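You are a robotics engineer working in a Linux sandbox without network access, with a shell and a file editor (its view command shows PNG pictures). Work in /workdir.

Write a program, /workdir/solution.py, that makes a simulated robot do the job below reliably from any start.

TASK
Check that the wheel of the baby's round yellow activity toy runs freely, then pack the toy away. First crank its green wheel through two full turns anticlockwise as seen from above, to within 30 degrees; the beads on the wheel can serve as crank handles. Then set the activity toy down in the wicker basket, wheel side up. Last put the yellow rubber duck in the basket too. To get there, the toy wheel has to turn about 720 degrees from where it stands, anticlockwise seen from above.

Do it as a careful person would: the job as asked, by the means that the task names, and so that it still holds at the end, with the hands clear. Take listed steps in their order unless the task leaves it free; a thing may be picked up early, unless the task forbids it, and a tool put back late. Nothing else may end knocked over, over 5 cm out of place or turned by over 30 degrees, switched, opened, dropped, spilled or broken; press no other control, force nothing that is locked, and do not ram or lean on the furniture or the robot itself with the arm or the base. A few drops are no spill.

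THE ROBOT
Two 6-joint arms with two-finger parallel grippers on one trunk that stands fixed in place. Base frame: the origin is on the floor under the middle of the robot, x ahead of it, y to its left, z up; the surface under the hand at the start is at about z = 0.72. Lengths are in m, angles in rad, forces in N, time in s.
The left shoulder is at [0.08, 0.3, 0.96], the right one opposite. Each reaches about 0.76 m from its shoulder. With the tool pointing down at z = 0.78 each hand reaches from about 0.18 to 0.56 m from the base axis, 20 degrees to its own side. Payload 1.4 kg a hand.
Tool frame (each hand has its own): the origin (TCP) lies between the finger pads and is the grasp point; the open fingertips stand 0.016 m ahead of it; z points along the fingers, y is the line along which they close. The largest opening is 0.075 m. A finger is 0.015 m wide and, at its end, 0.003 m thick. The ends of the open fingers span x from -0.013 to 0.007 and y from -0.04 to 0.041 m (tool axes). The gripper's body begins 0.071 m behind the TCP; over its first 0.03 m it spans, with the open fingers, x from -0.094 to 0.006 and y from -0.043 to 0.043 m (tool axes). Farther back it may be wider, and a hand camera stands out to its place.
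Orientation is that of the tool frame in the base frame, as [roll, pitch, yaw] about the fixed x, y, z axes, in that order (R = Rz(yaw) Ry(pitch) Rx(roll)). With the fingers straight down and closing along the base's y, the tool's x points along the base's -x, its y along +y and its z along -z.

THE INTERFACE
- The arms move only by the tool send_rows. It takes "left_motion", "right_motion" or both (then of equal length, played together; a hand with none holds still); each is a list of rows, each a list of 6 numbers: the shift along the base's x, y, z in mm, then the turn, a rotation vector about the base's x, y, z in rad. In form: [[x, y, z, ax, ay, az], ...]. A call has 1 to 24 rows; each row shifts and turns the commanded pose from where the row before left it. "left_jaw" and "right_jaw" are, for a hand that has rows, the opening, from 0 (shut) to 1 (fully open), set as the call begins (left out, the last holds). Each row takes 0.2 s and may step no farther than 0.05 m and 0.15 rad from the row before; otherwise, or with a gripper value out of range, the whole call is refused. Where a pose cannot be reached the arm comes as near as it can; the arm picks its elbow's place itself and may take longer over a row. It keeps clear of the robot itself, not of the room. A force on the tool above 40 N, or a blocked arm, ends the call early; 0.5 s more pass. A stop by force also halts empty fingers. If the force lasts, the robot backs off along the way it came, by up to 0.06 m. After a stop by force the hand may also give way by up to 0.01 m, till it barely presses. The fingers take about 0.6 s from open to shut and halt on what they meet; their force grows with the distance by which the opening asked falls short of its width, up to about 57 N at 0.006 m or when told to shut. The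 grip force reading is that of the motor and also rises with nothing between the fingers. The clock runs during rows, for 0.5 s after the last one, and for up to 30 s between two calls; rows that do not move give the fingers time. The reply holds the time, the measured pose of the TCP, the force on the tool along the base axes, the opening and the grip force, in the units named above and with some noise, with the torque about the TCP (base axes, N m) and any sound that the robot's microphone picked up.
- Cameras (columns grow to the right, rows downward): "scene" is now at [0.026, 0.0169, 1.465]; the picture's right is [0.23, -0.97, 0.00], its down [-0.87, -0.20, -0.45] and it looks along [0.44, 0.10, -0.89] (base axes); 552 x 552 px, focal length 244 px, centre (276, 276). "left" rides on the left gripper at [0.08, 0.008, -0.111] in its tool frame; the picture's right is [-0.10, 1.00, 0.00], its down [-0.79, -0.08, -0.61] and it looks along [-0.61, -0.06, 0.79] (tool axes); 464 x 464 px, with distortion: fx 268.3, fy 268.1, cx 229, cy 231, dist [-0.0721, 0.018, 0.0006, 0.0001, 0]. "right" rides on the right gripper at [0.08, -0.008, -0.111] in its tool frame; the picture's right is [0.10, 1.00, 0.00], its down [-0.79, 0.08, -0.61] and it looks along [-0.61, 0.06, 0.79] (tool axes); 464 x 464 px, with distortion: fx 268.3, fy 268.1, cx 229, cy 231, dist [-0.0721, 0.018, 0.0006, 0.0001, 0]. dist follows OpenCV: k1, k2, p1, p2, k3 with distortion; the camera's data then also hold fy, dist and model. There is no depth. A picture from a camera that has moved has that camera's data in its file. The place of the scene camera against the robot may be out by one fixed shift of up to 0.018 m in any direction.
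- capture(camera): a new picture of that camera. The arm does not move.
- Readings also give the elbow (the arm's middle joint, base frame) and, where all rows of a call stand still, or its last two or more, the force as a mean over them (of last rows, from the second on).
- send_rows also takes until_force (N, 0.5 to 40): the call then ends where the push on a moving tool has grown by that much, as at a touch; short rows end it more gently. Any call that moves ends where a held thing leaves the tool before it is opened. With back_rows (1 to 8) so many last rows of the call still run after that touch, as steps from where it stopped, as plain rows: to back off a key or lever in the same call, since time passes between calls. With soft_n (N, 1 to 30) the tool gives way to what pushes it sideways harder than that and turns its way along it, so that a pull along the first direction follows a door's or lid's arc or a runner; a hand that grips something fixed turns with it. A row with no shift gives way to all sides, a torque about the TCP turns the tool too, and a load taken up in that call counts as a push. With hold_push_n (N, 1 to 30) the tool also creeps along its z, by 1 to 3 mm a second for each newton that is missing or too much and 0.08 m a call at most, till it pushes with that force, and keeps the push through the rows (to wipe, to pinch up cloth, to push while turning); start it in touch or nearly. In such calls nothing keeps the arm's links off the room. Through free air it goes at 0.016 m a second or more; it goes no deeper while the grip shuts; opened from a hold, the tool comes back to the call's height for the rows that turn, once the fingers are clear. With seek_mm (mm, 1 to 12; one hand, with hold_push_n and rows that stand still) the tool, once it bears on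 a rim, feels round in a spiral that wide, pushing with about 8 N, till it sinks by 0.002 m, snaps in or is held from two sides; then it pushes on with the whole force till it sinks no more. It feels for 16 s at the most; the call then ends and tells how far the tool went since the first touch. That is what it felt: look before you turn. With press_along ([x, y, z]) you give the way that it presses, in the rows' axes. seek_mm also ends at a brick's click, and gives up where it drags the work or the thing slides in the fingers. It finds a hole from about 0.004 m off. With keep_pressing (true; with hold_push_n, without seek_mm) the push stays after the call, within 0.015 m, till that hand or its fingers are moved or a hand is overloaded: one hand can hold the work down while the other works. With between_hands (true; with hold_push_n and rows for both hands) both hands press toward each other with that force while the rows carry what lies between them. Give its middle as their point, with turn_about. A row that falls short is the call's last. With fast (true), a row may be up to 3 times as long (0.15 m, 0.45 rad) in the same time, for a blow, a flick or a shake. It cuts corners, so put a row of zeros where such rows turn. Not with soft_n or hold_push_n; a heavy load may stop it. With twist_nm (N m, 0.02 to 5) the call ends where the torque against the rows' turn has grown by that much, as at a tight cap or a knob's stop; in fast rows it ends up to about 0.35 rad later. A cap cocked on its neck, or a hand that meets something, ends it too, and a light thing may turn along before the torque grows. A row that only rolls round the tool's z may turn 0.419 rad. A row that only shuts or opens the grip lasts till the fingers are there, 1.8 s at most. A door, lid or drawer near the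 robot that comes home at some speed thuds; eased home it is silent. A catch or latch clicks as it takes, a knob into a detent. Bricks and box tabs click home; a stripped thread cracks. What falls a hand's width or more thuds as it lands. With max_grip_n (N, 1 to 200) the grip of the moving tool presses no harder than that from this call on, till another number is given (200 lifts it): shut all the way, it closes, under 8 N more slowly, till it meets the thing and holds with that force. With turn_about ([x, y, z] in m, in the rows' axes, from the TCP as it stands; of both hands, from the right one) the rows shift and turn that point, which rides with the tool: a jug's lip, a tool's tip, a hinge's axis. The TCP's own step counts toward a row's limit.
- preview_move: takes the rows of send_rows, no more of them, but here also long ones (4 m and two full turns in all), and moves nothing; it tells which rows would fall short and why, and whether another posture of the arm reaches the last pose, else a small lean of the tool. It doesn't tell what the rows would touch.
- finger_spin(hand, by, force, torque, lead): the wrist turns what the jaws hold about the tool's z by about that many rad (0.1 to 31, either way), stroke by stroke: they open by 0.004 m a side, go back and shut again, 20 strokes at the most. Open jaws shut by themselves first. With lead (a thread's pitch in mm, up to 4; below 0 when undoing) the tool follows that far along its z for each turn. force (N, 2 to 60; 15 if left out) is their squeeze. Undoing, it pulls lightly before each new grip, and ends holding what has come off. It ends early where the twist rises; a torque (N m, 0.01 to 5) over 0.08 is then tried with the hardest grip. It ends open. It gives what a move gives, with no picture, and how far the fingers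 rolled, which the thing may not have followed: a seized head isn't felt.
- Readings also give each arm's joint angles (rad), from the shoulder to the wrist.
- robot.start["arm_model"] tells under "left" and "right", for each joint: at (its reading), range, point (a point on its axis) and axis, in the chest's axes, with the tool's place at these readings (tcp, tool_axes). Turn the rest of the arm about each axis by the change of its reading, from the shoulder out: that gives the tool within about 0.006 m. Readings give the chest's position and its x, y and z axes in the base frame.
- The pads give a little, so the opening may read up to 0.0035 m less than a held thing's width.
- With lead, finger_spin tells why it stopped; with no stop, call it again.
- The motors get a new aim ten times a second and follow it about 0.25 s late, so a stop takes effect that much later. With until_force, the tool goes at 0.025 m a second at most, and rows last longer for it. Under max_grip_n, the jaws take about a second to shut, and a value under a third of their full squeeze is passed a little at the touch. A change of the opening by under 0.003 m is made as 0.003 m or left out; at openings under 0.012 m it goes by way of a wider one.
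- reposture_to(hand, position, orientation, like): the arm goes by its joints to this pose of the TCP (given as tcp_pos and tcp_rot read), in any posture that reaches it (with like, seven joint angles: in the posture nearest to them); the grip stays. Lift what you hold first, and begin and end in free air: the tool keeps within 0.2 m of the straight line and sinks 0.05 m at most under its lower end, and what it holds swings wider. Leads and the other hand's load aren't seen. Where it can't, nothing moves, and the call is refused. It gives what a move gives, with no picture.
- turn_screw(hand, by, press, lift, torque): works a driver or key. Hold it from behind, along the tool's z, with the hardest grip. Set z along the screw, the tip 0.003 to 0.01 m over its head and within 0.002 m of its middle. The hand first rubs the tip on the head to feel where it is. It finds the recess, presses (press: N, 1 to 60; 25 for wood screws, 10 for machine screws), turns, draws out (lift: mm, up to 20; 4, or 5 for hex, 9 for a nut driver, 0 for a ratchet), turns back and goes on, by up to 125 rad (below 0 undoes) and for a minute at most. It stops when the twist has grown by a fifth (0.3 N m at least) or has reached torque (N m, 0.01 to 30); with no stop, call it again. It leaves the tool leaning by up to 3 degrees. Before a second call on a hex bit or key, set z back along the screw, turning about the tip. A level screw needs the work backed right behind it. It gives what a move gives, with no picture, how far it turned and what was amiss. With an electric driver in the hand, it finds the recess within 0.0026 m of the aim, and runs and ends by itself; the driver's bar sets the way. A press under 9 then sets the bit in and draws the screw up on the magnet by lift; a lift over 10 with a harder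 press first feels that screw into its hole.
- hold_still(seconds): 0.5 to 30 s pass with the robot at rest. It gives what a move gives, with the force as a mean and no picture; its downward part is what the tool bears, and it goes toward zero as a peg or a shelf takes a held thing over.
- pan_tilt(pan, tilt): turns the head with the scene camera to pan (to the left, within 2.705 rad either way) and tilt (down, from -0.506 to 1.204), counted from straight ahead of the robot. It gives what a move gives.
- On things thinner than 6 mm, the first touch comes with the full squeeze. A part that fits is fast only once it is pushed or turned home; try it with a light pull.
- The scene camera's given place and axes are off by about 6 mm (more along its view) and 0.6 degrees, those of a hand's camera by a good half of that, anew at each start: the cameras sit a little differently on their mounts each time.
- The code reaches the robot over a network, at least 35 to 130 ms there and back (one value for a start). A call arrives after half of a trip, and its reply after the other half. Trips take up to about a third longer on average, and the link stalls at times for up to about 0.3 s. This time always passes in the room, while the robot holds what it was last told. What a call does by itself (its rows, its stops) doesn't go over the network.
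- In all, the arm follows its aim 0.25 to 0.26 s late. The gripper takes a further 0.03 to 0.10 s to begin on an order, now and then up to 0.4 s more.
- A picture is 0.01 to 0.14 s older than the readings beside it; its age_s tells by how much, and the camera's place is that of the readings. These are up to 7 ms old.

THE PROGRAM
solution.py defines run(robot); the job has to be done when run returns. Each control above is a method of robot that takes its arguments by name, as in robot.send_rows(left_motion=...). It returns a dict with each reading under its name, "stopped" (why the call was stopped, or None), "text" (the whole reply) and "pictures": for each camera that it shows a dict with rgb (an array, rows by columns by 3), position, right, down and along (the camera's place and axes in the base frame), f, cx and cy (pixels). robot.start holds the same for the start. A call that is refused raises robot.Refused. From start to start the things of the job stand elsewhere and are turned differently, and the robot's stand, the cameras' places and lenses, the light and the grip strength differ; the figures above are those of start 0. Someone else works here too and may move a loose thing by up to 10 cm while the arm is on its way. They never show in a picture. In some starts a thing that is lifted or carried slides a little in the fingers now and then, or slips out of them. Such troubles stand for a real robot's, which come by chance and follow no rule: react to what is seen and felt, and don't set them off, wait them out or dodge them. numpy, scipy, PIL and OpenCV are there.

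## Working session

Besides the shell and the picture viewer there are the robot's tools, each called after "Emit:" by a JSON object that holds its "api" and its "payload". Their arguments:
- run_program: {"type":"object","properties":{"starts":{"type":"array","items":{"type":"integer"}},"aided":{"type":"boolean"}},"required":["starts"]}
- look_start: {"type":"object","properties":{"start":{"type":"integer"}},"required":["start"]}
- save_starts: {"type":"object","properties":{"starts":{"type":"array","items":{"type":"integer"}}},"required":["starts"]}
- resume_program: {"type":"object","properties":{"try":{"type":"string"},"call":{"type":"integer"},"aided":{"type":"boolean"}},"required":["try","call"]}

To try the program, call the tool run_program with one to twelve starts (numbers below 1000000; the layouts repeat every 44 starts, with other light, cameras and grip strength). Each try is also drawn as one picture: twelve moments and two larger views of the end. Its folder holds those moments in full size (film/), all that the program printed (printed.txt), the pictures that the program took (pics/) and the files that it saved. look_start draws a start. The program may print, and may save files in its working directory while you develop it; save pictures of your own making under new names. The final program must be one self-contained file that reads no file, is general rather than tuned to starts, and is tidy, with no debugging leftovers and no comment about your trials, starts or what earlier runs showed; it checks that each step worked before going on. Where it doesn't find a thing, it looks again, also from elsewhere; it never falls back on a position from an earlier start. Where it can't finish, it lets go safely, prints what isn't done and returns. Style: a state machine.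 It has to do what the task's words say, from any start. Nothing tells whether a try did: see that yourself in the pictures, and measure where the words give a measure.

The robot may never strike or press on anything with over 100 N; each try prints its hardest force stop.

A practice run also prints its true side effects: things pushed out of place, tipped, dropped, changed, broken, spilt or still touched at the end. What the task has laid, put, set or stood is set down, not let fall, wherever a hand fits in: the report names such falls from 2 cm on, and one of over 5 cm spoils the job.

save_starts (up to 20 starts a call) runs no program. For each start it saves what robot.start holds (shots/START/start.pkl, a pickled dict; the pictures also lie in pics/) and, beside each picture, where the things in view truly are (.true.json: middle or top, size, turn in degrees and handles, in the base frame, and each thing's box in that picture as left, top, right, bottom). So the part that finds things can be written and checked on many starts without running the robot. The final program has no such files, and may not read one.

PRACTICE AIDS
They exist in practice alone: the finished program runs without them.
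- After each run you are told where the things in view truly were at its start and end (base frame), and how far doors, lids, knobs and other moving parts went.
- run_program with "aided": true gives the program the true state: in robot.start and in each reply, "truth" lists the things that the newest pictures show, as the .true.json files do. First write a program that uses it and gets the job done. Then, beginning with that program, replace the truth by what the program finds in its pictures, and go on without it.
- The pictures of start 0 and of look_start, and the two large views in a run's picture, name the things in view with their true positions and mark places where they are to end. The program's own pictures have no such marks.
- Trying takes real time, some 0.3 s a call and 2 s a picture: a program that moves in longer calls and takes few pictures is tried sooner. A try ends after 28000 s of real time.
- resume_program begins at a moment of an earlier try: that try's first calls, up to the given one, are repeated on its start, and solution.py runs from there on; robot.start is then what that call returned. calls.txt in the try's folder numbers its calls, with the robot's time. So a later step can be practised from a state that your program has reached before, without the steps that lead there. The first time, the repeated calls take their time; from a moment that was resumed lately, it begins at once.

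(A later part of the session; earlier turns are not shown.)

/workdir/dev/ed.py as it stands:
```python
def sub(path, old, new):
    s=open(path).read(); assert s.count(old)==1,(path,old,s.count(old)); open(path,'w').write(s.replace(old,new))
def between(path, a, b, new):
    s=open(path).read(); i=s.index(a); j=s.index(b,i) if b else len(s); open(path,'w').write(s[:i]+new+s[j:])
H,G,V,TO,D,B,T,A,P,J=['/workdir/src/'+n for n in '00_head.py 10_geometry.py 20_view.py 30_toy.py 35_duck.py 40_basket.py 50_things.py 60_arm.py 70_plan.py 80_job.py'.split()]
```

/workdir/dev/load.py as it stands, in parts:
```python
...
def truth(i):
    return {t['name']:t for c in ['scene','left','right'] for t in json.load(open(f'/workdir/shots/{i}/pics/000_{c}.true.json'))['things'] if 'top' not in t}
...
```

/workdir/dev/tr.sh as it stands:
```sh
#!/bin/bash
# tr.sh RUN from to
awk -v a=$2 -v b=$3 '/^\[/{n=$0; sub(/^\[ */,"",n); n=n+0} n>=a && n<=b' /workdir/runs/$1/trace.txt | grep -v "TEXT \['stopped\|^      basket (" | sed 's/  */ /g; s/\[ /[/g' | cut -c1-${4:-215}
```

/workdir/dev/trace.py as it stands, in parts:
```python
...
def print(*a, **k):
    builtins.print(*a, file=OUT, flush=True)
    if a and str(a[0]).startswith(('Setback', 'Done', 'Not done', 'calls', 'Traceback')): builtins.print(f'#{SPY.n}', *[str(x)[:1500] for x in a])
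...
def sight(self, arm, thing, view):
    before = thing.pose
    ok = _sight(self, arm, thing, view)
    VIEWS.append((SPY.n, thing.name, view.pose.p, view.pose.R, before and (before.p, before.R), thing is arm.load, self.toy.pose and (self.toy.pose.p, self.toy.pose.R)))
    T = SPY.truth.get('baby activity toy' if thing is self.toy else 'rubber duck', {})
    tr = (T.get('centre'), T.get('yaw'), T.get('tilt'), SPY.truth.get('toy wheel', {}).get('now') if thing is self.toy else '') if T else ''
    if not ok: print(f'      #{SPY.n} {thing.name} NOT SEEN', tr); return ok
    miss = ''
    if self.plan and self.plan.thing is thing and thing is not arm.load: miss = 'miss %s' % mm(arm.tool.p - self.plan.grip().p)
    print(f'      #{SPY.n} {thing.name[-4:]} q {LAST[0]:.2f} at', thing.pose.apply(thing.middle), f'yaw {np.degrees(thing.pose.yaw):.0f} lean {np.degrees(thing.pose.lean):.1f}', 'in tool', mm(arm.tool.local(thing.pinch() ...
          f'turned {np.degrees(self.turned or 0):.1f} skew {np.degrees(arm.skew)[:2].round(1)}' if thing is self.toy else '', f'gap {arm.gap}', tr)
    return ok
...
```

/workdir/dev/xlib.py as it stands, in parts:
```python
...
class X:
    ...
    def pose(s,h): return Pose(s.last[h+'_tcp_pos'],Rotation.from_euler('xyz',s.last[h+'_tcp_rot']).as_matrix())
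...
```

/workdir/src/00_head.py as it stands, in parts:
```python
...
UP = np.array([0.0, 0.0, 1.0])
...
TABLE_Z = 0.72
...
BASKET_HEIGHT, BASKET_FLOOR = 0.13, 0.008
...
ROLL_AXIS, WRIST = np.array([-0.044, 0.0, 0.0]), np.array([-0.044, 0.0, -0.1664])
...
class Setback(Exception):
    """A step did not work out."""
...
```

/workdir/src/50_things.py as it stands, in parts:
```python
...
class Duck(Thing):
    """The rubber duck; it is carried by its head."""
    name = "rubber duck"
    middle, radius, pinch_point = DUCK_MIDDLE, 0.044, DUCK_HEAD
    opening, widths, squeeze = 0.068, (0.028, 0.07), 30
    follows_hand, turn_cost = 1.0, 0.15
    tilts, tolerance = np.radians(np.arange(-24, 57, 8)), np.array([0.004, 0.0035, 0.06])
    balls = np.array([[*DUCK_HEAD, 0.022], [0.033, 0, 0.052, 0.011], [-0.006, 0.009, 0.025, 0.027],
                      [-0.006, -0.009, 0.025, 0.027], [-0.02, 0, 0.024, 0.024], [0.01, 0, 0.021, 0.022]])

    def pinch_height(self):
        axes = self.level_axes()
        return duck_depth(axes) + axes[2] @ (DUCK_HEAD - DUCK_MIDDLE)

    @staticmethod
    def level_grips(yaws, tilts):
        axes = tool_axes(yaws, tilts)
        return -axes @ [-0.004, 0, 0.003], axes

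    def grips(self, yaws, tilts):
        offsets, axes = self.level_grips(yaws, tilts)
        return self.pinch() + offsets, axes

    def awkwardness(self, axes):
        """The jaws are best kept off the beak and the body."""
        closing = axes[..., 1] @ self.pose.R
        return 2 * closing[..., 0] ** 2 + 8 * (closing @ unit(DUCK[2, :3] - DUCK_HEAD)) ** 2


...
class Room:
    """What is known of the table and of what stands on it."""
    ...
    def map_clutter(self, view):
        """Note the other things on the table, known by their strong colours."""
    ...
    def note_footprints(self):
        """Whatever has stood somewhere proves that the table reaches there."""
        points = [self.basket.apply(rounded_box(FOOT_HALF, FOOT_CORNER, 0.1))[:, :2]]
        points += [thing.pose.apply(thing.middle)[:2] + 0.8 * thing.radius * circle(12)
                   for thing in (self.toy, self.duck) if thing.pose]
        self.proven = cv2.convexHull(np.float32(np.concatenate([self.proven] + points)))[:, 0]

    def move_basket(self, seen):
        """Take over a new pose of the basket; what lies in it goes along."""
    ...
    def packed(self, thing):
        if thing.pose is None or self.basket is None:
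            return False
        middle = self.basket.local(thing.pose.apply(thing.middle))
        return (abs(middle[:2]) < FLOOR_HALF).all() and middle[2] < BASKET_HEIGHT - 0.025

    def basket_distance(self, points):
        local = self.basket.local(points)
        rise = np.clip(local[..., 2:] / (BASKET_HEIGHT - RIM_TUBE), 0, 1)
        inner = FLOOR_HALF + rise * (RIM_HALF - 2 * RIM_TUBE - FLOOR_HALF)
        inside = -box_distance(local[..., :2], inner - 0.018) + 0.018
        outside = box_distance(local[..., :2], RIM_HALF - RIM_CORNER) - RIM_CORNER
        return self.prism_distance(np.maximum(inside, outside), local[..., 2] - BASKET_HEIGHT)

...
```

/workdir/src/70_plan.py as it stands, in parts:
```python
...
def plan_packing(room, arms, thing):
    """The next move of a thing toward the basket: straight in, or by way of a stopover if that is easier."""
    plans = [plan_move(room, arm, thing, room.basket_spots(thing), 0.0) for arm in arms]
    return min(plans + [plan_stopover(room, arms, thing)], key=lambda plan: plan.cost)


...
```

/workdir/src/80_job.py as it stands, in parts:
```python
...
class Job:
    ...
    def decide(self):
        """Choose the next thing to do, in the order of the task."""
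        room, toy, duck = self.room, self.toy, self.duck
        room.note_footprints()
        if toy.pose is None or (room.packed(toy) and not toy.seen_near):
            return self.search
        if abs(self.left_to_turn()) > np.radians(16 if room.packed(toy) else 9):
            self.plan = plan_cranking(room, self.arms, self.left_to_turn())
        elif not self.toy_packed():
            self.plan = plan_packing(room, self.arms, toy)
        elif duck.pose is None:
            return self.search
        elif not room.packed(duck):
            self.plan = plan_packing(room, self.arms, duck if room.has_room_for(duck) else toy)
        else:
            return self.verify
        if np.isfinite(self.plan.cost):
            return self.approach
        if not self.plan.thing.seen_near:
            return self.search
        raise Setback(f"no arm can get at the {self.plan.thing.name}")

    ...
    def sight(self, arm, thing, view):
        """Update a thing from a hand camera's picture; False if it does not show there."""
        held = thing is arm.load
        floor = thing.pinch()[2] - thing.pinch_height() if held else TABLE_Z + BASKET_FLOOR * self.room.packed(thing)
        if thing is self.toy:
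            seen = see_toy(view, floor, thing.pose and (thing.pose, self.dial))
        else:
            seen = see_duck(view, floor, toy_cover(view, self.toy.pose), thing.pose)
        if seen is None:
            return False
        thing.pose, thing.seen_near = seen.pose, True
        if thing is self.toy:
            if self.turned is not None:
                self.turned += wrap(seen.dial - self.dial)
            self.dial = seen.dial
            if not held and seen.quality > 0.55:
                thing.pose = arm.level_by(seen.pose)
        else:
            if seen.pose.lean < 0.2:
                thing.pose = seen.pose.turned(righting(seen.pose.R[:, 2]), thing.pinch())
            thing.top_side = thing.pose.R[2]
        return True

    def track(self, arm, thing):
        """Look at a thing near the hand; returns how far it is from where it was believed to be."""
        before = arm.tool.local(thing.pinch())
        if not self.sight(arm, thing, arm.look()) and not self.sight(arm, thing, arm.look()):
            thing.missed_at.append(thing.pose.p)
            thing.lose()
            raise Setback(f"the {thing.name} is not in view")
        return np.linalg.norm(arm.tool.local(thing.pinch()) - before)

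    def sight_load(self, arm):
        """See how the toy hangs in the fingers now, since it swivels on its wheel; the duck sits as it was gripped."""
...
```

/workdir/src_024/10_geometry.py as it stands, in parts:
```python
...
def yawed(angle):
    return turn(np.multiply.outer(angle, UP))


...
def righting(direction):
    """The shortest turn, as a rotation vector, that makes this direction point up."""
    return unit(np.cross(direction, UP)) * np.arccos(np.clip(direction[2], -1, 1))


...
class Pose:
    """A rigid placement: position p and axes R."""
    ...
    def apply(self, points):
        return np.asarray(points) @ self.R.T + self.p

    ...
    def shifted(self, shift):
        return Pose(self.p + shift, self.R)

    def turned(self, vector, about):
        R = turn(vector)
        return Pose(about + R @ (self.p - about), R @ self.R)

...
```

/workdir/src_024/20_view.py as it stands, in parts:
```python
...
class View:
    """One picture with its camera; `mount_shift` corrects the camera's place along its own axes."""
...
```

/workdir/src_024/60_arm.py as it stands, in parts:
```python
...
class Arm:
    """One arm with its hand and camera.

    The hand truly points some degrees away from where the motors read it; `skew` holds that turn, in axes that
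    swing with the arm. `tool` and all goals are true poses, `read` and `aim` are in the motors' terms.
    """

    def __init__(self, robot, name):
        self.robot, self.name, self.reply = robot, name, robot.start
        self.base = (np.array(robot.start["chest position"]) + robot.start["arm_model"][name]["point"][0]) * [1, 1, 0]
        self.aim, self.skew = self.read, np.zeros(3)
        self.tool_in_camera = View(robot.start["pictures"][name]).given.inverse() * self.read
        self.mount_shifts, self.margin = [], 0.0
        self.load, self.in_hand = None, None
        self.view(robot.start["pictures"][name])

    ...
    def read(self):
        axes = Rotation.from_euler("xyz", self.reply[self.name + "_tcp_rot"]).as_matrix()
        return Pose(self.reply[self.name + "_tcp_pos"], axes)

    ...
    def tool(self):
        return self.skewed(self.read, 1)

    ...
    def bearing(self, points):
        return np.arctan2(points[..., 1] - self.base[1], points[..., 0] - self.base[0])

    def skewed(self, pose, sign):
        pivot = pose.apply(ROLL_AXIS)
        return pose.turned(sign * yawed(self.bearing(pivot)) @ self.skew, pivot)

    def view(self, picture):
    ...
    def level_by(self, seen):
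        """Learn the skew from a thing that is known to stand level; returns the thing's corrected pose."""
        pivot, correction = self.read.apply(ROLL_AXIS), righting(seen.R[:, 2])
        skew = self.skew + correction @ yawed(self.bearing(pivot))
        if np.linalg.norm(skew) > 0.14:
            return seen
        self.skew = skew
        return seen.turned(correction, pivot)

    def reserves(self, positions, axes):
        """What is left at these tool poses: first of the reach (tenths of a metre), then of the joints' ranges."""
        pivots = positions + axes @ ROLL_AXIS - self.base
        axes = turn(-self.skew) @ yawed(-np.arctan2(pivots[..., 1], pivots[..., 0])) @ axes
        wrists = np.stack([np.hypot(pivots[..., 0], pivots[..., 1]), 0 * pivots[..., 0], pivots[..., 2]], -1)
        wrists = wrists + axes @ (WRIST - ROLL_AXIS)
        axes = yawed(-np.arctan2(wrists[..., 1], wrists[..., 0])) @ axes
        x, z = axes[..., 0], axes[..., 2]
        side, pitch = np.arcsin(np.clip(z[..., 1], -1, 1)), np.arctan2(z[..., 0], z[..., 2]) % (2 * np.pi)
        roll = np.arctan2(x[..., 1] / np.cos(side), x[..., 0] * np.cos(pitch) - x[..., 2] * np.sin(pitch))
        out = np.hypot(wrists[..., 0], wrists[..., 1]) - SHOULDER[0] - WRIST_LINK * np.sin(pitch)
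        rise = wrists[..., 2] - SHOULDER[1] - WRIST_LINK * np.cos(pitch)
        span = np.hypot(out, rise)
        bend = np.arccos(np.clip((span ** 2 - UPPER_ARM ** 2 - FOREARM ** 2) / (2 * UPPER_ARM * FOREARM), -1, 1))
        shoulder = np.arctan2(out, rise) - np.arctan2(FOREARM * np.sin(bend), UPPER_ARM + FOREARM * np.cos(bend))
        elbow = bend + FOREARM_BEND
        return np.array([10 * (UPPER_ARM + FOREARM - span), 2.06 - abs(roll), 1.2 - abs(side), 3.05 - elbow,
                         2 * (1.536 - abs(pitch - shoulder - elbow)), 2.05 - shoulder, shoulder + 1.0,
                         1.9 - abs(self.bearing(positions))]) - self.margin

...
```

```bash
cd /workdir; python3 - <<'E'
exec(open('dev/ed.py').read())
sub(A,'''    The hand truly points some degrees away from where the motors read it; `skew` holds that turn, in axes that
    swing with the arm. `tool` and all goals are true poses, `read` and `aim` are in the motors' terms.
''','''    The hand truly points some degrees away from where the motors read it; `skew` holds that turn, in axes that
    swing with the arm, and `rise` how much higher it is. `tool` and all goals are true poses, `read` and `aim` are
    in the motors' terms.
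''')
sub(A,"self.aim, self.skew = self.read, np.zeros(3)","self.aim, self.skew, self.rise = self.read, np.zeros(3), 0.0")
sub(A,"        return pose.turned(sign * yawed(self.bearing(pivot)) @ self.skew, pivot)\n","        return pose.turned(sign * yawed(self.bearing(pivot)) @ self.skew, pivot).shifted(sign * self.rise * UP)\n")
sub(A,"pivot, correction = self.read.apply(ROLL_AXIS), righting(seen.R[:, 2])","pivot, correction = self.tool.apply(ROLL_AXIS), righting(seen.R[:, 2])")
sub(A,'''    def reserves(self, positions, axes):''','''    def gauge_by(self, seen, floor):
        """Learn the rise from a thing that is known to stand on this floor; returns the thing's corrected pose."""
        correction = floor - seen.p[2]
        if abs(self.rise + correction) > 0.025:
            return seen
        self.rise += correction
        return seen.shifted(correction * UP)

    def reserves(self, positions, axes):''')
sub(A,"pivots = positions + axes @ ROLL_AXIS - self.base\n","pivots = positions + axes @ ROLL_AXIS - self.base - self.rise * UP\n")
sub(T,'''    def basket_distance(self, points):''','''    def floor_under(self, thing):
        return TABLE_Z + BASKET_FLOOR * self.packed(thing)

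    def basket_distance(self, points):''')
sub(T,"np.radians(np.arange(-24, 57, 8))","np.radians([*range(-24, 57, 8), 60])")
sub(J,"if held else TABLE_Z + BASKET_FLOOR * self.room.packed(thing)","if held else self.room.floor_under(thing)")
sub(J,'''            raise Setback(f"the {thing.name} is not in view")
''','''            raise Setback(f"the {thing.name} is not in view")
        if thing.pose.lean < 0.01:
            thing.pose = arm.gauge_by(thing.pose, self.room.floor_under(thing))
''')
sub(J,'''            return self.search
        raise Setback(f"no arm can get at''','''            return self.search
        self.plan.thing.seen_near = False
        raise Setback(f"no arm can get at''')
sub('/workdir/dev/trace.py',"f'gap {arm.gap}', tr)","f'gap {arm.gap} rise {1000 * arm.rise:.0f}', tr)")
E
./build.sh dev; awk 'length>120' src/*.py; grep -n "def lean" -A3 src/10_geometry.py; cat > dev/t_far2.py <<'E'
exec(open('/workdir/dev/load.py').read())
class R: pass
def tp(t): return Pose([*t['centre'][:2],.72],yawed(np.radians(t['yaw'])))
i=4
r=R(); r.start=pickle.load(open(f'shots/{i}/start.pkl','rb')); T=truth(i)
arms=[Arm(r,h) for h in ('left','right')]; room=Room(); room.move_basket(tp(T['wicker basket'])); room.toy.pose=tp(T['baby activity toy']); room.duck.pose=tp(T['rubber duck'])
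room.map_clutter(View(r.start['pictures']['scene'])); room.note_footprints()
room.toy.pose=Pose([0.533,0.214,0.728],np.eye(3))
a=arms[1]; d=room.duck
for sk,rise in ((-2,.015),(-4,0.015),(0,0),(3,-.015)):
  a.skew=np.radians([-0.3,sk,0]); a.rise=rise
  for x in (0.70,0.715,0.725,0.735,0.745,0.755):
    d.pose=Pose([x,-0.4,0.72],yawed(np.radians(37)))
    p=plan_packing(room,arms,d); print('%.3f c%.1f t%.0f'%(x,p.cost,np.degrees(p.tilt)),end=' | ')
  print()
E
python3 dev/t_far2.py
```

```text
1780 solution.py
86:    def lean(self):
87-        return np.arccos(np.clip(self.R[2, 2], -1, 1))
88-
89-
0.700 c18.6 t48 | 0.715 c22.3 t56 | 0.725 c23.5 t56 | 0.735 c26.6 t56 | 0.745 c31.8 t56 | 0.755 c38.0 t60 | 
0.700 c20.3 t48 | 0.715 c22.8 t56 | 0.725 c24.7 t56 | 0.735 c28.9 t56 | 0.745 c34.8 t60 | 0.755 cinf t0 | 
0.700 c17.8 t48 | 0.715 c21.6 t48 | 0.725 c22.8 t56 | 0.735 c24.7 t56 | 0.745 c28.8 t56 | 0.755 c35.3 t60 | 
0.700 c16.9 t48 | 0.715 c18.9 t48 | 0.725 c22.1 t56 | 0.735 c23.1 t56 | 0.745 c25.7 t56 | 0.755 c30.5 t56 | 
```

Emit:
{"api": "run_program", "payload": {"starts": [4,136,153,145,155,162,143,150]}}

```text
start 4: the program ran to its end; ended at 419 s after 370 calls; force stops 0; side effects: none; picture: runs/028_start4/film.png
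truly, at the start (base frame, m): toy wheel middle [0.603, -0.18, 0.759], turned to 0.0 degrees (shut 0.0, open 180.0); baby activity toy middle [0.604, -0.178, 0.736], turned -37.0 degrees; wicker basket top [0.474, 0.214, 0.728], turned -180.0 degrees; rubber duck middle [0.716, -0.399, 0.758], turned 37.0 degrees; wicker basket middle [0.474, 0.214, 0.785], turned -180.0 degrees; toy car middle [0.45, -0.47, 0.751], turned -90.0 degrees; right toy key middle [0.617, -0.235, 0.754], slid to -0.0 (shut 0.0, open 0.003); right pink door pivot pin middle [0.608, 0.55, 0.866], slid to -0.0 (shut 0.0, open 0.008); right pink door handle screw middle [0.641, 0.533, 0.884], turned to 0.0 degrees (shut 0.0, open 720.0); screwdriver middle [0.818, 0.301, 0.733], turned 42.0 degrees; right teal door pivot pin middle [0.678, 0.614, 0.759], slid to -0.0 (shut 0.0, open 0.008)
truly, at the end (base frame, m): toy wheel middle [0.532, 0.211, 0.767], turned to 716.0 degrees (shut 0.0, open 180.0); baby activity toy middle [0.531, 0.213, 0.744], turned 7.0 degrees; wicker basket top [0.474, 0.214, 0.728], turned -180.0 degrees; rubber duck middle [0.385, 0.199, 0.766], turned 149.0 degrees; wicker basket middle [0.474, 0.214, 0.785], turned -180.0 degrees; toy car middle [0.45, -0.47, 0.751], turned -90.0 degrees
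truly, parts that move: toy wheel turns from 0 (shut) to 180 (open) degrees: 0 at the start, -0.4 to 720.4 on the way, 716 at the end; right toy key slides from 0 (shut) to 3 (open) mm: -0 at the start, -0 to -0 on the way, -0 at the end; right pink door pivot pin slides from 0 (shut) to 8 (open) mm: -0 at the start, -0 to -0 on the way, -0 at the end; right pink door handle screw turns from 0 (shut) to 720 (open) degrees: 0 at the start, 0 to 0 on the way, 0 at the end; right teal door pivot pin slides from 0 (shut) to 8 (open) mm: -0 at the start, -0 to -0 on the way, -0 at the end; left toy key slides from 0 (shut) to 3 (open) mm: -0 at the start, -0 to -0 on the way, -0 at the end; right orange cabinet door turns from 0 (shut) to 150 (open) degrees: 0 at the start, 0 to 0 on the way, 0 at the end; left orange cabinet door turns from 0 (shut) to 150 (open) degrees: 0 at the start, 0 to 0 on the way, 0 at the end
#370 Done: the wheel turned 717 degrees; the toy and the duck are in the basket.
#370 calls 370 time 419.3 cpu 25

start 136: the program ran to its end; ended at 424 s after 364 calls; force stops 0; side effects: none; picture: runs/028_start136/film.png
truly, at the start (base frame, m): toy wheel middle [0.603, -0.18, 0.759], turned to 0.0 degrees (shut 0.0, open 180.0); baby activity toy middle [0.604, -0.178, 0.736], turned -37.0 degrees; wicker basket top [0.474, 0.214, 0.728], turned -180.0 degrees; rubber duck middle [0.716, -0.399, 0.758], turned 37.0 degrees; wicker basket middle [0.474, 0.214, 0.785], turned -180.0 degrees; toy car middle [0.45, -0.47, 0.751], turned -90.0 degrees; right toy key middle [0.617, -0.235, 0.754], slid to -0.0 (shut 0.0, open 0.003); right pink door pivot pin middle [0.608, 0.55, 0.866], slid to -0.0 (shut 0.0, open 0.008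); right pink door handle screw middle [0.641, 0.533, 0.884], turned to 0.0 degrees (shut 0.0, open 720.0); screwdriver middle [0.818, 0.301, 0.733], turned 42.0 degrees; right teal door pivot pin middle [0.678, 0.614, 0.759], slid to -0.0 (shut 0.0, open 0.008)
truly, at the end (base frame, m): toy wheel middle [0.53, 0.211, 0.767], turned to 714.9 degrees (shut 0.0, open 180.0); baby activity toy middle [0.53, 0.213, 0.744], turned 5.0 degrees; wicker basket top [0.474, 0.214, 0.728], turned -180.0 degrees; rubber duck middle [0.382, 0.199, 0.766], turned 148.0 degrees; wicker basket middle [0.474, 0.214, 0.785], turned -180.0 degrees; toy car middle [0.45, -0.47, 0.751], turned -90.0 degrees
truly, parts that move: toy wheel turns from 0 (shut) to 180 (open) degrees: 0 at the start, 0 to 718.3 on the way, 714.9 at the end; right toy key slides from 0 (shut) to 3 (open) mm: -0 at the start, -0 to -0 on the way, -0 at the end; right pink door pivot pin slides from 0 (shut) to 8 (open) mm: -0 at the start, -0 to -0 on the way, -0 at the end; right pink door handle screw turns from 0 (shut) to 720 (open) degrees: 0 at the start, 0 to 0 on the way, 0 at the end; right teal door pivot pin slides from 0 (shut) to 8 (open) mm: -0 at the start, -0 to -0 on the way, -0 at the end; left toy key slides from 0 (shut) to 3 (open) mm: -0 at the start, -0 to -0 on the way, -0 at the end; left teal door pivot pin slides from 0 (shut) to 8 (open) mm: -0 at the start, -0 to -0 on the way, -0 at the end; right orange cabinet door turns from 0 (shut) to 150 (open) degrees: 0 at the start, 0 to 0 on the way, 0 at the end
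#364 Done: the wheel turned 715 degrees; the toy and the duck are in the basket.
#364 calls 364 time 424.2 cpu 24

start 153: the program ran to its end; ended at 417 s after 338 calls; force stops 0; side effects: none; picture: runs/028_start153/film.png
truly, at the start (base frame, m): toy wheel middle [0.591, -0.103, 0.759], turned to 0.0 degrees (shut 0.0, open 180.0); baby activity toy middle [0.591, -0.101, 0.736], turned 2.0 degrees; wicker basket top [0.398, 0.148, 0.728], turned -2.0 degrees; rubber duck middle [0.675, -0.272, 0.758], turned 143.0 degrees; wicker basket middle [0.398, 0.148, 0.785], turned -2.0 degrees; toy car middle [0.4, -0.42, 0.751], turned -90.0 degrees; screwdriver middle [0.768, 0.351, 0.733], turned 42.0 degrees; screwdriver middle [0.73, -0.568, 0.731], turned 84.0 degrees
truly, at the end (base frame, m): toy wheel middle [0.456, 0.135, 0.767], turned to 704.5 degrees (shut 0.0, open 180.0); baby activity toy middle [0.456, 0.137, 0.744], turned 20.0 degrees; wicker basket top [0.398, 0.148, 0.728], turned -2.0 degrees; rubber duck middle [0.312, 0.172, 0.766], turned -55.0 degrees; wicker basket middle [0.398, 0.148, 0.785], turned -2.0 degrees; toy car middle [0.4, -0.42, 0.751], turned -90.0 degrees
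truly, parts that move: toy wheel turns from 0 (shut) to 180 (open) degrees: 0 at the start, 0 to 712.8 on the way, 704.5 at the end; left toy key slides from 0 (shut) to 3 (open) mm: -0 at the start, -0 to -0 on the way, -0 at the end; right toy key slides from 0 (shut) to 3 (open) mm: -0 at the start, -0 to -0 on the way, -0 at the end; right orange cabinet door turns from 0 (shut) to 150 (open) degrees: 0 at the start, 0 to 0 on the way, 0 at the end; left orange cabinet door turns from 0 (shut) to 150 (open) degrees: 0 at the start, 0 to 0 on the way, 0 at the end
#36 Setback: the activity toy slipped out of the right hand
#338 Done: the wheel turned 706 degrees; the toy and the duck are in the basket.
#338 calls 338 time 416.6 cpu 28

start 145: the program ran to its end; ended at 490 s after 373 calls; force stops 0; side effects: none; picture: runs/028_start145/film.png
truly, at the start (base frame, m): toy wheel middle [0.431, -0.178, 0.759], turned to 0.0 degrees (shut 0.0, open 180.0); baby activity toy middle [0.43, -0.177, 0.736], turned 46.0 degrees; wicker basket top [0.406, 0.167, 0.728], turned 4.0 degrees; rubber duck middle [0.693, -0.262, 0.758], turned -151.0 degrees; wicker basket middle [0.406, 0.167, 0.785], turned 4.0 degrees; left toy key middle [0.426, -0.236, 0.754], slid to -0.0 (shut 0.0, open 0.003); toy car middle [0.4, -0.42, 0.751], turned -90.0 degrees; right toy key middle [0.489, -0.171, 0.754], slid to -0.0 (shut 0.0, open 0.003); screwdriver middle [0.768, 0.351, 0.733], turned 42.0 degrees; screwdriver middle [0.73, -0.568, 0.731], turned 84.0 degrees
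truly, at the end (base frame, m): toy wheel middle [0.358, 0.159, 0.767], turned to 715.2 degrees (shut 0.0, open 180.0); baby activity toy middle [0.358, 0.161, 0.744], turned 7.0 degrees; wicker basket top [0.406, 0.167, 0.728], turned 4.0 degrees; rubber duck middle [0.504, 0.215, 0.766], turned -123.0 degrees; wicker basket middle [0.406, 0.167, 0.785], turned 4.0 degrees; toy car middle [0.4, -0.42, 0.751], turned -90.0 degrees
truly, parts that move: toy wheel turns from 0 (shut) to 180 (open) degrees: 0 at the start, 0 to 716.9 on the way, 715.2 at the end; left toy key slides from 0 (shut) to 3 (open) mm: -0 at the start, -0 to -0 on the way, -0 at the end; right toy key slides from 0 (shut) to 3 (open) mm: -0 at the start, -0 to -0 on the way, -0 at the end; right orange cabinet door turns from 0 (shut) to 150 (open) degrees: 0 at the start, 0 to 0 on the way, 0 at the end; left orange cabinet door turns from 0 (shut) to 150 (open) degrees: 0 at the start, 0 to 0 on the way, 0 at the end; left pink door pivot pin slides from 0 (shut) to 8 (open) mm: -0 at the start, -0 to -0 on the way, -0 at the end
#221 Setback: no arm can get at the rubber duck
#241 Setback: no arm can get at the rubber duck
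#263 Setback: no arm can get at the rubber duck
#282 Setback: no arm can get at the rubber duck
#373 Done: the wheel turned 716 degrees; the toy and the duck are in the basket.
#373 calls 373 time 489.6 cpu 74

start 155: the program ran to its end; ended at 347 s after 297 calls; force stops 0; side effects: none; picture: runs/028_start155/film.png
truly, at the start (base frame, m): toy wheel middle [0.382, -0.159, 0.759], turned to 0.0 degrees (shut 0.0, open 180.0); baby activity toy middle [0.38, -0.158, 0.736], turned 69.0 degrees; wicker basket top [0.394, 0.255, 0.728], turned 108.0 degrees; rubber duck middle [0.676, -0.254, 0.758], turned 176.0 degrees; wicker basket middle [0.394, 0.255, 0.785], turned 108.0 degrees; left toy key middle [0.399, -0.214, 0.754], slid to -0.0 (shut 0.0, open 0.003); toy car middle [0.35, -0.37, 0.751], turned -90.0 degrees; right toy key middle [0.432, -0.13, 0.754], slid to -0.0 (shut 0.0, open 0.003); screwdriver middle [0.718, 0.401, 0.733], turned 42.0 degrees
truly, at the end (base frame, m): toy wheel middle [0.408, 0.203, 0.767], turned to 718.7 degrees (shut 0.0, open 180.0); baby activity toy middle [0.406, 0.203, 0.744], turned 98.0 degrees; wicker basket top [0.394, 0.255, 0.728], turned 108.0 degrees; rubber duck middle [0.399, 0.36, 0.766], turned -120.0 degrees; wicker basket middle [0.394, 0.255, 0.785], turned 108.0 degrees; toy car middle [0.35, -0.37, 0.751], turned -90.0 degrees; cabinet top panel middle [0.334, -0.865, 0.74], turned -94.0 degrees
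truly, parts that move: toy wheel turns from 0 (shut) to 180 (open) degrees: 0 at the start, 0 to 718.7 on the way, 718.7 at the end; left toy key slides from 0 (shut) to 3 (open) mm: -0 at the start, -0 to -0 on the way, -0 at the end; right toy key slides from 0 (shut) to 3 (open) mm: -0 at the start, -0 to -0 on the way, -0 at the end; left pink door pivot pin slides from 0 (shut) to 8 (open) mm: -0 at the start, -0 to -0 on the way, -0 at the end; right orange cabinet door turns from 0 (shut) to 150 (open) degrees: 0 at the start, 0 to 0 on the way, 0 at the end; left orange cabinet door turns from 0 (shut) to 150 (open) degrees: 0 at the start, 0 to 0 on the way, 0 at the end; right orange door handle screw turns from 0 (shut) to 720 (open) degrees: 0 at the start, 0 to 0 on the way, 0 at the end
#297 Done: the wheel turned 718 degrees; the toy and the duck are in the basket.
#297 calls 297 time 347.2 cpu 28

start 162: the program ran to its end; ended at 459 s after 411 calls; force stops 0; side effects: none; picture: runs/028_start162/film.png
truly, at the start (base frame, m): toy wheel middle [0.499, -0.033, 0.759], turned to 0.0 degrees (shut 0.0, open 180.0); baby activity toy middle [0.501, -0.033, 0.736], turned -87.0 degrees; wicker basket top [0.45, 0.22, 0.728], turned 0.0 degrees; rubber duck middle [0.543, -0.341, 0.758], turned -94.0 degrees; wicker basket middle [0.45, 0.22, 0.785], turned 0.0 degrees; toy car middle [0.35, -0.37, 0.751], turned -90.0 degrees; right toy key middle [0.466, -0.08, 0.754], slid to -0.0 (shut 0.0, open 0.003); left toy key middle [0.46, 0.01, 0.754], slid to -0.0 (shut 0.0, open 0.003); screwdriver middle [0.68, -0.518, 0.731], turned 84.0 degrees; screwdriver middle [0.718, 0.401, 0.733], turned 42.0 degrees; left pink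 door handle screw middle [0.69, 0.562, 0.806], turned to -0.0 degrees (shut 0.0, open 720.0)
truly, at the end (base frame, m): toy wheel middle [0.506, 0.218, 0.767], turned to 713.6 degrees (shut 0.0, open 180.0); baby activity toy middle [0.508, 0.218, 0.744], turned -88.0 degrees; wicker basket top [0.45, 0.22, 0.728], turned 0.0 degrees; rubber duck middle [0.355, 0.214, 0.766], turned -143.0 degrees; wicker basket middle [0.45, 0.22, 0.785], turned 0.0 degrees; toy car middle [0.35, -0.37, 0.751], turned -90.0 degrees; cabinet top panel middle [0.334, -0.865, 0.74], turned -94.0 degrees
truly, parts that move: toy wheel turns from 0 (shut) to 180 (open) degrees: 0 at the start, -0.1 to 722.1 on the way, 713.6 at the end; right toy key slides from 0 (shut) to 3 (open) mm: -0 at the start, -0 to -0 on the way, -0 at the end; left toy key slides from 0 (shut) to 3 (open) mm: -0 at the start, -0 to -0 on the way, -0 at the end; left pink door handle screw turns from 0 (shut) to 720 (open) degrees: -0 at the start, -0 to -0 on the way, -0 at the end; right orange cabinet door turns from 0 (shut) to 150 (open) degrees: 0 at the start, 0 to 0 on the way, 0 at the end; left teal door pivot pin slides from 0 (shut) to 8 (open) mm: -0 at the start, -0 to -0 on the way, -0 at the end
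#262 Setback: the activity toy slipped out of the left hand
#411 Done: the wheel turned 714 degrees; the toy and the duck are in the basket.
#411 calls 411 time 458.7 cpu 25

start 143: the program ran to its end; ended at 373 s after 330 calls; force stops 0; side effects: none; picture: runs/028_start143/film.png
truly, at the start (base frame, m): toy wheel middle [0.415, -0.105, 0.759], turned to 0.0 degrees (shut 0.0, open 180.0); baby activity toy middle [0.415, -0.103, 0.736], turned 0.0 degrees; wicker basket top [0.408, 0.239, 0.728], turned -14.0 degrees; rubber duck middle [0.692, -0.289, 0.758], turned -158.0 degrees; wicker basket middle [0.408, 0.239, 0.785], turned -14.0 degrees; toy car middle [0.4, -0.42, 0.751], turned -90.0 degrees; left toy key middle [0.37, -0.141, 0.754], slid to -0.0 (shut 0.0, open 0.003); right toy key middle [0.46, -0.141, 0.754], slid to -0.0 (shut 0.0, open 0.003); screwdriver middle [0.768, 0.351, 0.733], turned 42.0 degrees; screwdriver middle [0.73, -0.568, 0.731], turned 84.0 degrees
truly, at the end (base frame, m): toy wheel middle [0.456, 0.224, 0.767], turned to 719.2 degrees (shut 0.0, open 180.0); baby activity toy middle [0.457, 0.226, 0.744], turned -15.0 degrees; wicker basket top [0.408, 0.239, 0.728], turned -14.0 degrees; rubber duck middle [0.328, 0.298, 0.766], turned -58.0 degrees; wicker basket middle [0.408, 0.239, 0.785], turned -14.0 degrees; toy car middle [0.4, -0.42, 0.751], turned -90.0 degrees
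truly, parts that move: toy wheel turns from 0 (shut) to 180 (open) degrees: 0 at the start, 0 to 719.9 on the way, 719.2 at the end; left toy key slides from 0 (shut) to 3 (open) mm: -0 at the start, -0 to -0 on the way, -0 at the end; right toy key slides from 0 (shut) to 3 (open) mm: -0 at the start, -0 to -0 on the way, -0 at the end; right orange cabinet door turns from 0 (shut) to 150 (open) degrees: 0 at the start, 0 to 0 on the way, 0 at the end; right orange door handle screw turns from 0 (shut) to 720 (open) degrees: 0 at the start, 0 to 0 on the way, 0 at the end; left orange cabinet door turns from 0 (shut) to 150 (open) degrees: 0 at the start, 0 to 0 on the way, 0 at the end
#330 Done: the wheel turned 720 degrees; the toy and the duck are in the basket.
#330 calls 330 time 373.5 cpu 30

start 150: the program ran to its end; ended at 376 s after 297 calls; force stops 0; side effects: none; picture: runs/028_start150/film.png
truly, at the start (base frame, m): toy wheel middle [0.265, -0.136, 0.759], turned to 0.0 degrees (shut 0.0, open 180.0); baby activity toy middle [0.264, -0.134, 0.736], turned 32.0 degrees; wicker basket top [0.433, 0.2, 0.728], turned -80.0 degrees; rubber duck middle [0.559, -0.3, 0.758], turned 73.0 degrees; wicker basket middle [0.433, 0.2, 0.785], turned -80.0 degrees; toy car middle [0.3, -0.42, 0.751], turned -90.0 degrees; right toy key middle [0.322, -0.142, 0.754], slid to -0.0 (shut 0.0, open 0.003); left toy key middle [0.246, -0.19, 0.754], slid to -0.0 (shut 0.0, open 0.003); screwdriver middle [0.668, 0.351, 0.733], turned 42.0 degrees; screwdriver middle [0.63, -0.568, 0.731], turned 84.0 degrees; loose right pink cabinet door middle [0.642, 0.627, 0.855], turned 132.0 degrees; loose left teal cabinet door middle [0.694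, 0.61, 0.75], turned 117.0 degrees
truly, at the end (base frame, m): toy wheel middle [0.447, 0.138, 0.767], turned to 710.9 degrees (shut 0.0, open 180.0); baby activity toy middle [0.447, 0.14, 0.744], turned -3.0 degrees; wicker basket top [0.433, 0.2, 0.728], turned -80.0 degrees; rubber duck middle [0.383, 0.272, 0.766], turned 70.0 degrees; wicker basket middle [0.433, 0.2, 0.785], turned -80.0 degrees; toy car middle [0.3, -0.42, 0.751], turned -90.0 degrees
truly, parts that move: toy wheel turns from 0 (shut) to 180 (open) degrees: 0 at the start, -0.2 to 713.7 on the way, 710.9 at the end; right toy key slides from 0 (shut) to 3 (open) mm: -0 at the start, -0 to -0 on the way, -0 at the end; left toy key slides from 0 (shut) to 3 (open) mm: -0 at the start, -0 to -0 on the way, -0 at the end; left pink door pivot pin slides from 0 (shut) to 8 (open) mm: -0 at the start, -0 to -0 on the way, -0 at the end; right orange cabinet door turns from 0 (shut) to 150 (open) degrees: 0 at the start, 0 to 0 on the way, 0 at the end; left orange cabinet door turns from 0 (shut) to 150 (open) degrees: 0 at the start, 0 to 0 on the way, 0 at the end; left teal door handle screw turns from 0 (shut) to 720 (open) degrees: -0 at the start, -0 to -0 on the way, -0 at the end
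#297 Done: the wheel turned 711 degrees; the toy and the duck are in the basket.
#297 calls 297 time 376.2 cpu 26
```

```bash
cd /workdir; dev/tr.sh 028_start145 195 373 | grep -v "basket by head" | cut -c1-200; grep -n "basket (" runs/028_start145/trace.txt | sed -n '5,9p' | cut -c1-250
```

```text
[197 224.7] release
 #201 toy q 0.82 at [0.355 0.151 0.742] yaw 5 lean 0.0 in tool [-6.6 -2. 70.5] miss [-4.4 2.2 58.2] turned 715.9 skew [1.6 2.9] gap 0.0708 rise -5 
[201 228.0] survey
[204 233.1] decide
 plan right rubber duck cost 13.9 yaw 9 tilt 40 stroke 0 stop False
[204 233.1] approach
 #209 duck q 0.86 at [0.769 -0.286 0.753] yaw -149 lean 0.0 in tool [-55.3 -11.3 115.5] miss [-111.8 -6.9 53.5] gap 0.0678 rise 1 
[209 244.0] decide
 plan right rubber duck cost 24.7 yaw -0 tilt 56 stroke 0 stop True
[209 244.0] approach
 #214 duck q 0.80 at [0.766 -0.286 0.754] yaw -147 lean 0.0 in tool [2.4 2.3 66.9] miss [-49.7 -2.4 40.6] gap 0.0678 rise -1 
[214 251.2] grip
 #216 duck q 0.78 at [0.764 -0.284 0.75 ] yaw -147 lean 0.0 in tool [4. 2.3 29.9] miss [-18.2 -2.3 21.3] gap 0.0678 rise -4 
 #218 duck q 0.71 at [0.762 -0.284 0.75 ] yaw -147 lean 0.0 in tool [-0.8 1.1 6.6] miss [-1.2 -1.1 4.7] gap 0.0678 rise -3 
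 #220 duck q 0.72 at [0.776 -0.285 0.754] yaw -51 lean 0.0 in tool [-28. -4.3 32.5] miss [-37.9 4.3 -3.1] gap 0.0678 rise -2 
[221 257.7] decide
Setback: no arm can get at the rubber duck
[221 257.7] recover
[222 261.9] survey
[225 267.1] decide
 plan right rubber duck cost 26.5 yaw 2 tilt 56 stroke 0 stop True
[225 267.1] approach
 #231 duck q 0.83 at [0.767 -0.286 0.749] yaw -147 lean 0.0 in tool [0.8 27.5 71.1] miss [-53.8 -27.1 42.3] gap 0.0678 rise -5 
[231 279.2] decide
 plan right rubber duck cost 23.9 yaw -0 tilt 56 stroke 0 stop True
[231 279.2] approach
 #236 duck q 0.83 at [0.766 -0.286 0.751] yaw -148 lean 0.0 in tool [5.7 1.9 71.4] miss [-51.9 -2. 45.5] gap 0.0678 rise -3 
[236 286.0] grip
 #238 duck q 0.82 at [0.765 -0.284 0.751] yaw -147 lean 0.0 in tool [3.6 2.8 29.4] miss [-17.9 -2.8 20.8] gap 0.0678 rise -3 
 #240 duck q 0.76 at [0.777 -0.285 0.75 ] yaw -49 lean 0.0 in tool [-24. -2.9 39.2] miss [-41.2 2.9 3.3] gap 0.0678 rise -3 
[241 290.8] decide
Setback: no arm can get at the rubber duck
[241 290.8] recover
[242 294.9] survey
[245 300.0] decide
 plan right rubber duck cost 27.0 yaw 1 tilt 56 stroke 0 stop True
[245 300.0] approach
 #251 duck q 0.79 at [0.766 -0.287 0.752] yaw -147 lean 0.0 in tool [-0.8 24.9 68.6] miss [-52.7 -24.7 39.3] gap 0.0678 rise -3 
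[251 312.3] decide
 plan right rubber duck cost 23.8 yaw -0 tilt 56 stroke 0 stop True
[251 312.3] approach
 #256 duck q 0.88 at [0.766 -0.286 0.75 ] yaw -148 lean 0.0 in tool [6.7 2.7 73.2] miss [-52.9 -2.8 47.3] gap 0.0678 rise -3 
[256 319.0] grip
 #258 duck q 0.79 at [0.764 -0.284 0.751] yaw -148 lean 0.0 in tool [2.5 3.7 30. ] miss [-19. -3.7 20.1] gap 0.0678 rise -3 
 #260 duck q 0.74 at [0.762 -0.284 0.751] yaw -147 lean 0.0 in tool [-1.4 0.3 5.9] miss [-0.9 -0.3 3.7] gap 0.0678 rise -2 
 #262 duck q 0.74 at [0.775 -0.285 0.752] yaw -51 lean 0.0 in tool [-25.2 -4.1 33.3] miss [-36.9 4.4 -0.6] gap 0.0678 rise -3 
[263 325.3] decide
Setback: no arm can get at the rubber duck
[263 325.3] recover
[264 329.3] survey
[267 334.6] decide
[267 334.6] search
 #270 duck q 1.00 at [0.769 -0.29 0.742] yaw -146 lean 0.0 in tool [-239.5 -10.2 257.9] miss [-272.7 5.9 214.7] gap 0.0678 rise -3 
[270 341.5] decide
 plan right rubber duck cost 29.5 yaw -0 tilt 56 stroke 0 stop True
[270 341.5] approach
 #275 duck q 0.76 at [0.766 -0.289 0.751] yaw -144 lean 0.0 in tool [-8.4 -4.5 65.7] miss [-54.4 3.8 31.6] gap 0.0678 rise -3 
[275 349.8] grip
 #277 duck q 0.78 at [0.764 -0.288 0.751] yaw -147 lean 0.0 in tool [2.3 -0.4 28.8] miss [-18.1 0.3 19.4] gap 0.0678 rise -3 
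 #279 duck q 0.75 at [0.763 -0.288 0.75 ] yaw -147 lean 0.0 in tool [-2.5 0.3 9. ] miss [-4.1 -0.3 4.5] gap 0.0678 rise -3 
 #281 duck q 0.70 at [0.775 -0.289 0.752] yaw -50 lean 0.0 in tool [-25. -3.9 31.6] miss [-35.4 3.9 -1.4] gap 0.0678 rise -2 
[282 356.1] decide
Setback: no arm can get at the rubber duck
[282 356.1] recover
[283 360.3] survey
[286 365.6] decide
[286 365.6] search
 #289 duck q 0.98 at [0.768 -0.289 0.742] yaw -147 lean 0.0 in tool [-239. -7.6 257. ] miss [-271.7 3.5 214.2] gap 0.0678 rise -3 
[289 372.6] decide
 plan right rubber duck cost 29.0 yaw -0 tilt 56 stroke 0 stop True
[289 372.6] approach
 #294 duck q 0.72 at [0.766 -0.288 0.751] yaw -144 lean 0.0 in tool [-10. -2.6 66. ] miss [-55.4 2.2 30.7] gap 0.0678 rise -3 
[294 380.6] grip
 #296 duck q 0.78 at [0.764 -0.288 0.75 ] yaw -147 lean 0.0 in tool [3.6 0.2 28.7] miss [-17.2 -0.3 20.5] gap 0.0678 rise -3 
 #298 duck q 0.75 at [0.762 -0.287 0.75 ] yaw -147 lean 0.0 in tool [-3.8 1.7 8.2] miss [-4.2 -1.7 3.1] gap 0.0678 rise -3 
 #300 duck q 0.71 at [0.761 -0.285 0.751] yaw -147 lean 0.0 in tool [-2.8 1.9 2.9] miss [0.7 -1.8 0.9] gap 0.0678 rise -2 
[301 386.3] lift
[302 388.1] carry_to_table
 lowered: miss [5.9 3.6 -2.1] trail [5.4 3.1 10.9] z [21.1 18.2 14.3 10.7 7. 2.7 0.7 0.6 0.4] Fz [2.1, 1.9, 1.6, 1.6, 1.0, 2.9, 3.4, 6.4, 5.2]
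[314 402.5] release
 #318 duck q 0.81 at [0.445 -0.052 0.75 ] yaw -154 lean 0.0 in tool [-6.1 1.7 66.9] miss [-55.1 -2.5 32.1] gap 0.0617 rise -2 
[318 406.0] survey
[322 413.0] decide
 plan left rubber duck cost 3.0 yaw -106 tilt 0 stroke 0 stop False
[322 413.0] approach
 #328 duck q 0.94 at [0.434 -0.071 0.746] yaw -155 lean 0.0 in tool [-22.6 11.1 77.5] miss [10. 19.4 74.4] gap 0.0678 rise -5 
[328 430.3] decide
 plan left rubber duck cost 2.5 yaw -104 tilt -8 stroke 0 stop False
[328 430.3] approach
 #333 duck q 0.89 at [0.434 -0.072 0.751] yaw -155 lean 0.0 in tool [-4.6 -1.5 74.7] miss [-7.7 -4.9 71.1] gap 0.0678 rise 0 
[333 438.5] grip
 #335 duck q 0.95 at [0.436 -0.07 0.752] yaw -156 lean 0.0 in tool [0.9 -2.1 33.9] miss [-6.9 -6.1 29.9] gap 0.0678 rise 0 
 #337 duck q 0.93 at [0.437 -0.07 0.752] yaw -155 lean 0.0 in tool [-4.1 -1.3 8.9] miss [-0. -1.4 5.9] gap 0.0678 rise -1 
 #339 duck q 0.95 at [0.436 -0.071 0.751] yaw -155 lean 0.0 in tool [-4.6 -0.1 0.3] miss [0.9 0.4 -2.6] gap 0.0678 rise -2 
[340 444.4] lift
[341 446.2] carry_to_basket
 lowered: miss [3.5 -0. -4. ] trail [3.9 -2. 13. ] z [145.2 124.8 104.5 82.1 58.9 36.4 24.7 22.4 18.3 13.1 9.4 5.6 2. -1. -1.6 -2.1] Fz [0.8, 1.2, 1.8, 0.3, 2.2, 0.3, 2.9, 1.1, 1.4, 1.0, 1.9, 1.2, 0.4
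[360 465.9] release
 #364 duck q 0.66 at [0.503 0.205 0.757] yaw -124 lean 0.0 in tool [-6.3 4.7 55.4] miss [-8.2 -1.8 52.2] gap 0.0619 rise -3 
[364 469.2] survey
[368 478.9] decide
[368 478.9] verify
 #371 toy q 0.86 at [0.356 0.152 0.743] yaw 5 lean 0.0 in tool [-37.7 -22.5 216.5] turned 715.9 skew [1.9 2.8] gap 0.0619 rise -3 
 #371 duck q 0.62 at [0.513 0.202 0.751] yaw -115 lean 0.0 in tool [-162.8 67.7 206.8] miss [-180. -2.1 202.8] gap 0.0619 rise -3 
[371 484.1] finish
Done: the wheel turned 716 degrees; the toy and the duck are in the basket.
calls 373 time 489.6 cpu 74
75:      basket (array([0.404, 0.155]), 4.5) toy [ 0.382 -0.1    0.721] duck [ 0.699 -0.285  0.72 ] shift [-0.011 -0.015 -0.008] [array([0.809, 2.366, 0.   ]), array([-0.658, -0.367,  0.   ])]
98:      basket (array([0.404, 0.155]), 4.5) toy [0.355 0.151 0.725] duck [ 0.699 -0.285  0.72 ] shift [-0.011 -0.015 -0.008] [array([1.635, 2.891, 0.   ]), array([-0.658, -0.367,  0.   ])]
116:      basket (array([0.404, 0.155]), 4.5) toy [0.355 0.151 0.725] duck [ 0.769 -0.309  0.72 ] shift [-0.011 -0.015 -0.008] [array([1.635, 2.891, 0.   ]), array([-0.658, -0.367,  0.   ])]
133:      basket (array([0.404, 0.155]), 4.5) toy [0.355 0.151 0.725] duck [ 0.769 -0.309  0.72 ] shift [-0.011 -0.015 -0.008] [array([1.635, 2.891, 0.   ]), array([-0.658, -0.367,  0.   ])]
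151:      basket (array([0.404, 0.155]), 4.5) toy [0.355 0.151 0.725] duck [ 0.775 -0.285  0.72 ] shift [-0.011 -0.015 -0.008] [array([1.635, 2.891, 0.   ]), array([-0.658, -0.367,  0.   ])]
```

View /workdir/runs/028_start145/film.png

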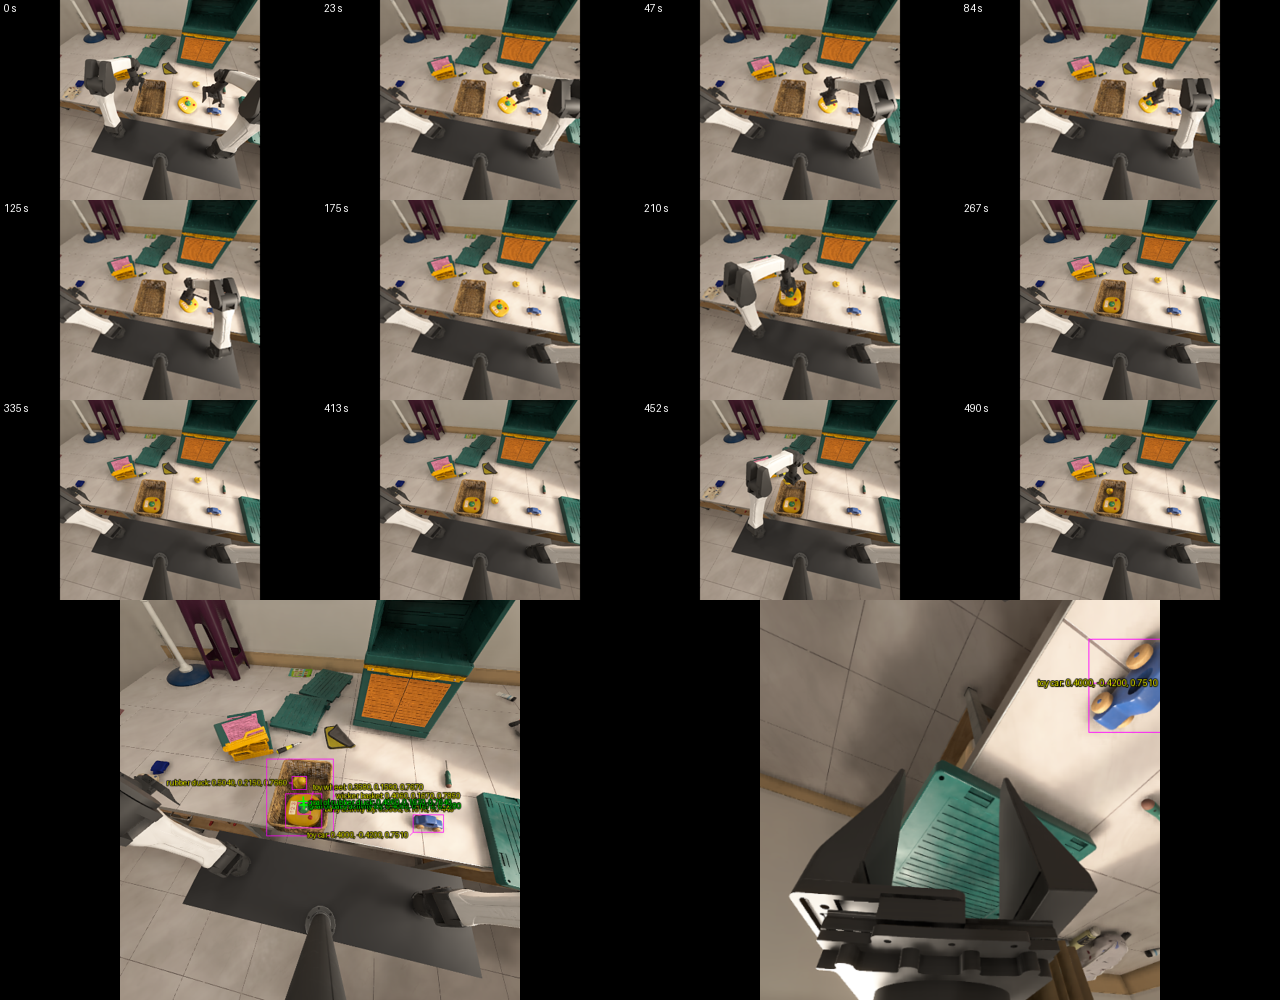

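```bash
cd /workdir; cat dev/t_dv.py; python3 dev/t_dv.py 028_start145:214,218,220,240; ls view | head -30
```

```text
exec(open('/workdir/dev/load.py').read())
ims=[]
for spec in sys.argv[1:]:
    d,ns=spec.split(':'); ns=[int(n) for n in ns.split(',')]
    for w in views(d):
        if w['n'] in ns and w['name']=='rubber duck':
            v=w['v']; im=dots(v,[],1)
            if w['before']:
                pts,_=duck_outline(w['before'].local(v.pose.p)); im=dots(v,v.project(w['before'].apply(pts)),1,im=im)
            m=np.zeros_like(im); m[v.colours['wicker']>0]=(60,90,140); m[v.colours['yellow']>0]=(0,255,255); m[v.colours['beak']>0]=(0,0,255); m[v.colours['dark']>0]=(80,80,80)
            ims.append(np.vstack([im,m]))
cv2.imwrite('/workdir/view/dv.png',np.hstack(ims))
a.png
duckba.png
dv.png
h.png
m0.png
m1.png
m2.png
tv.png
```

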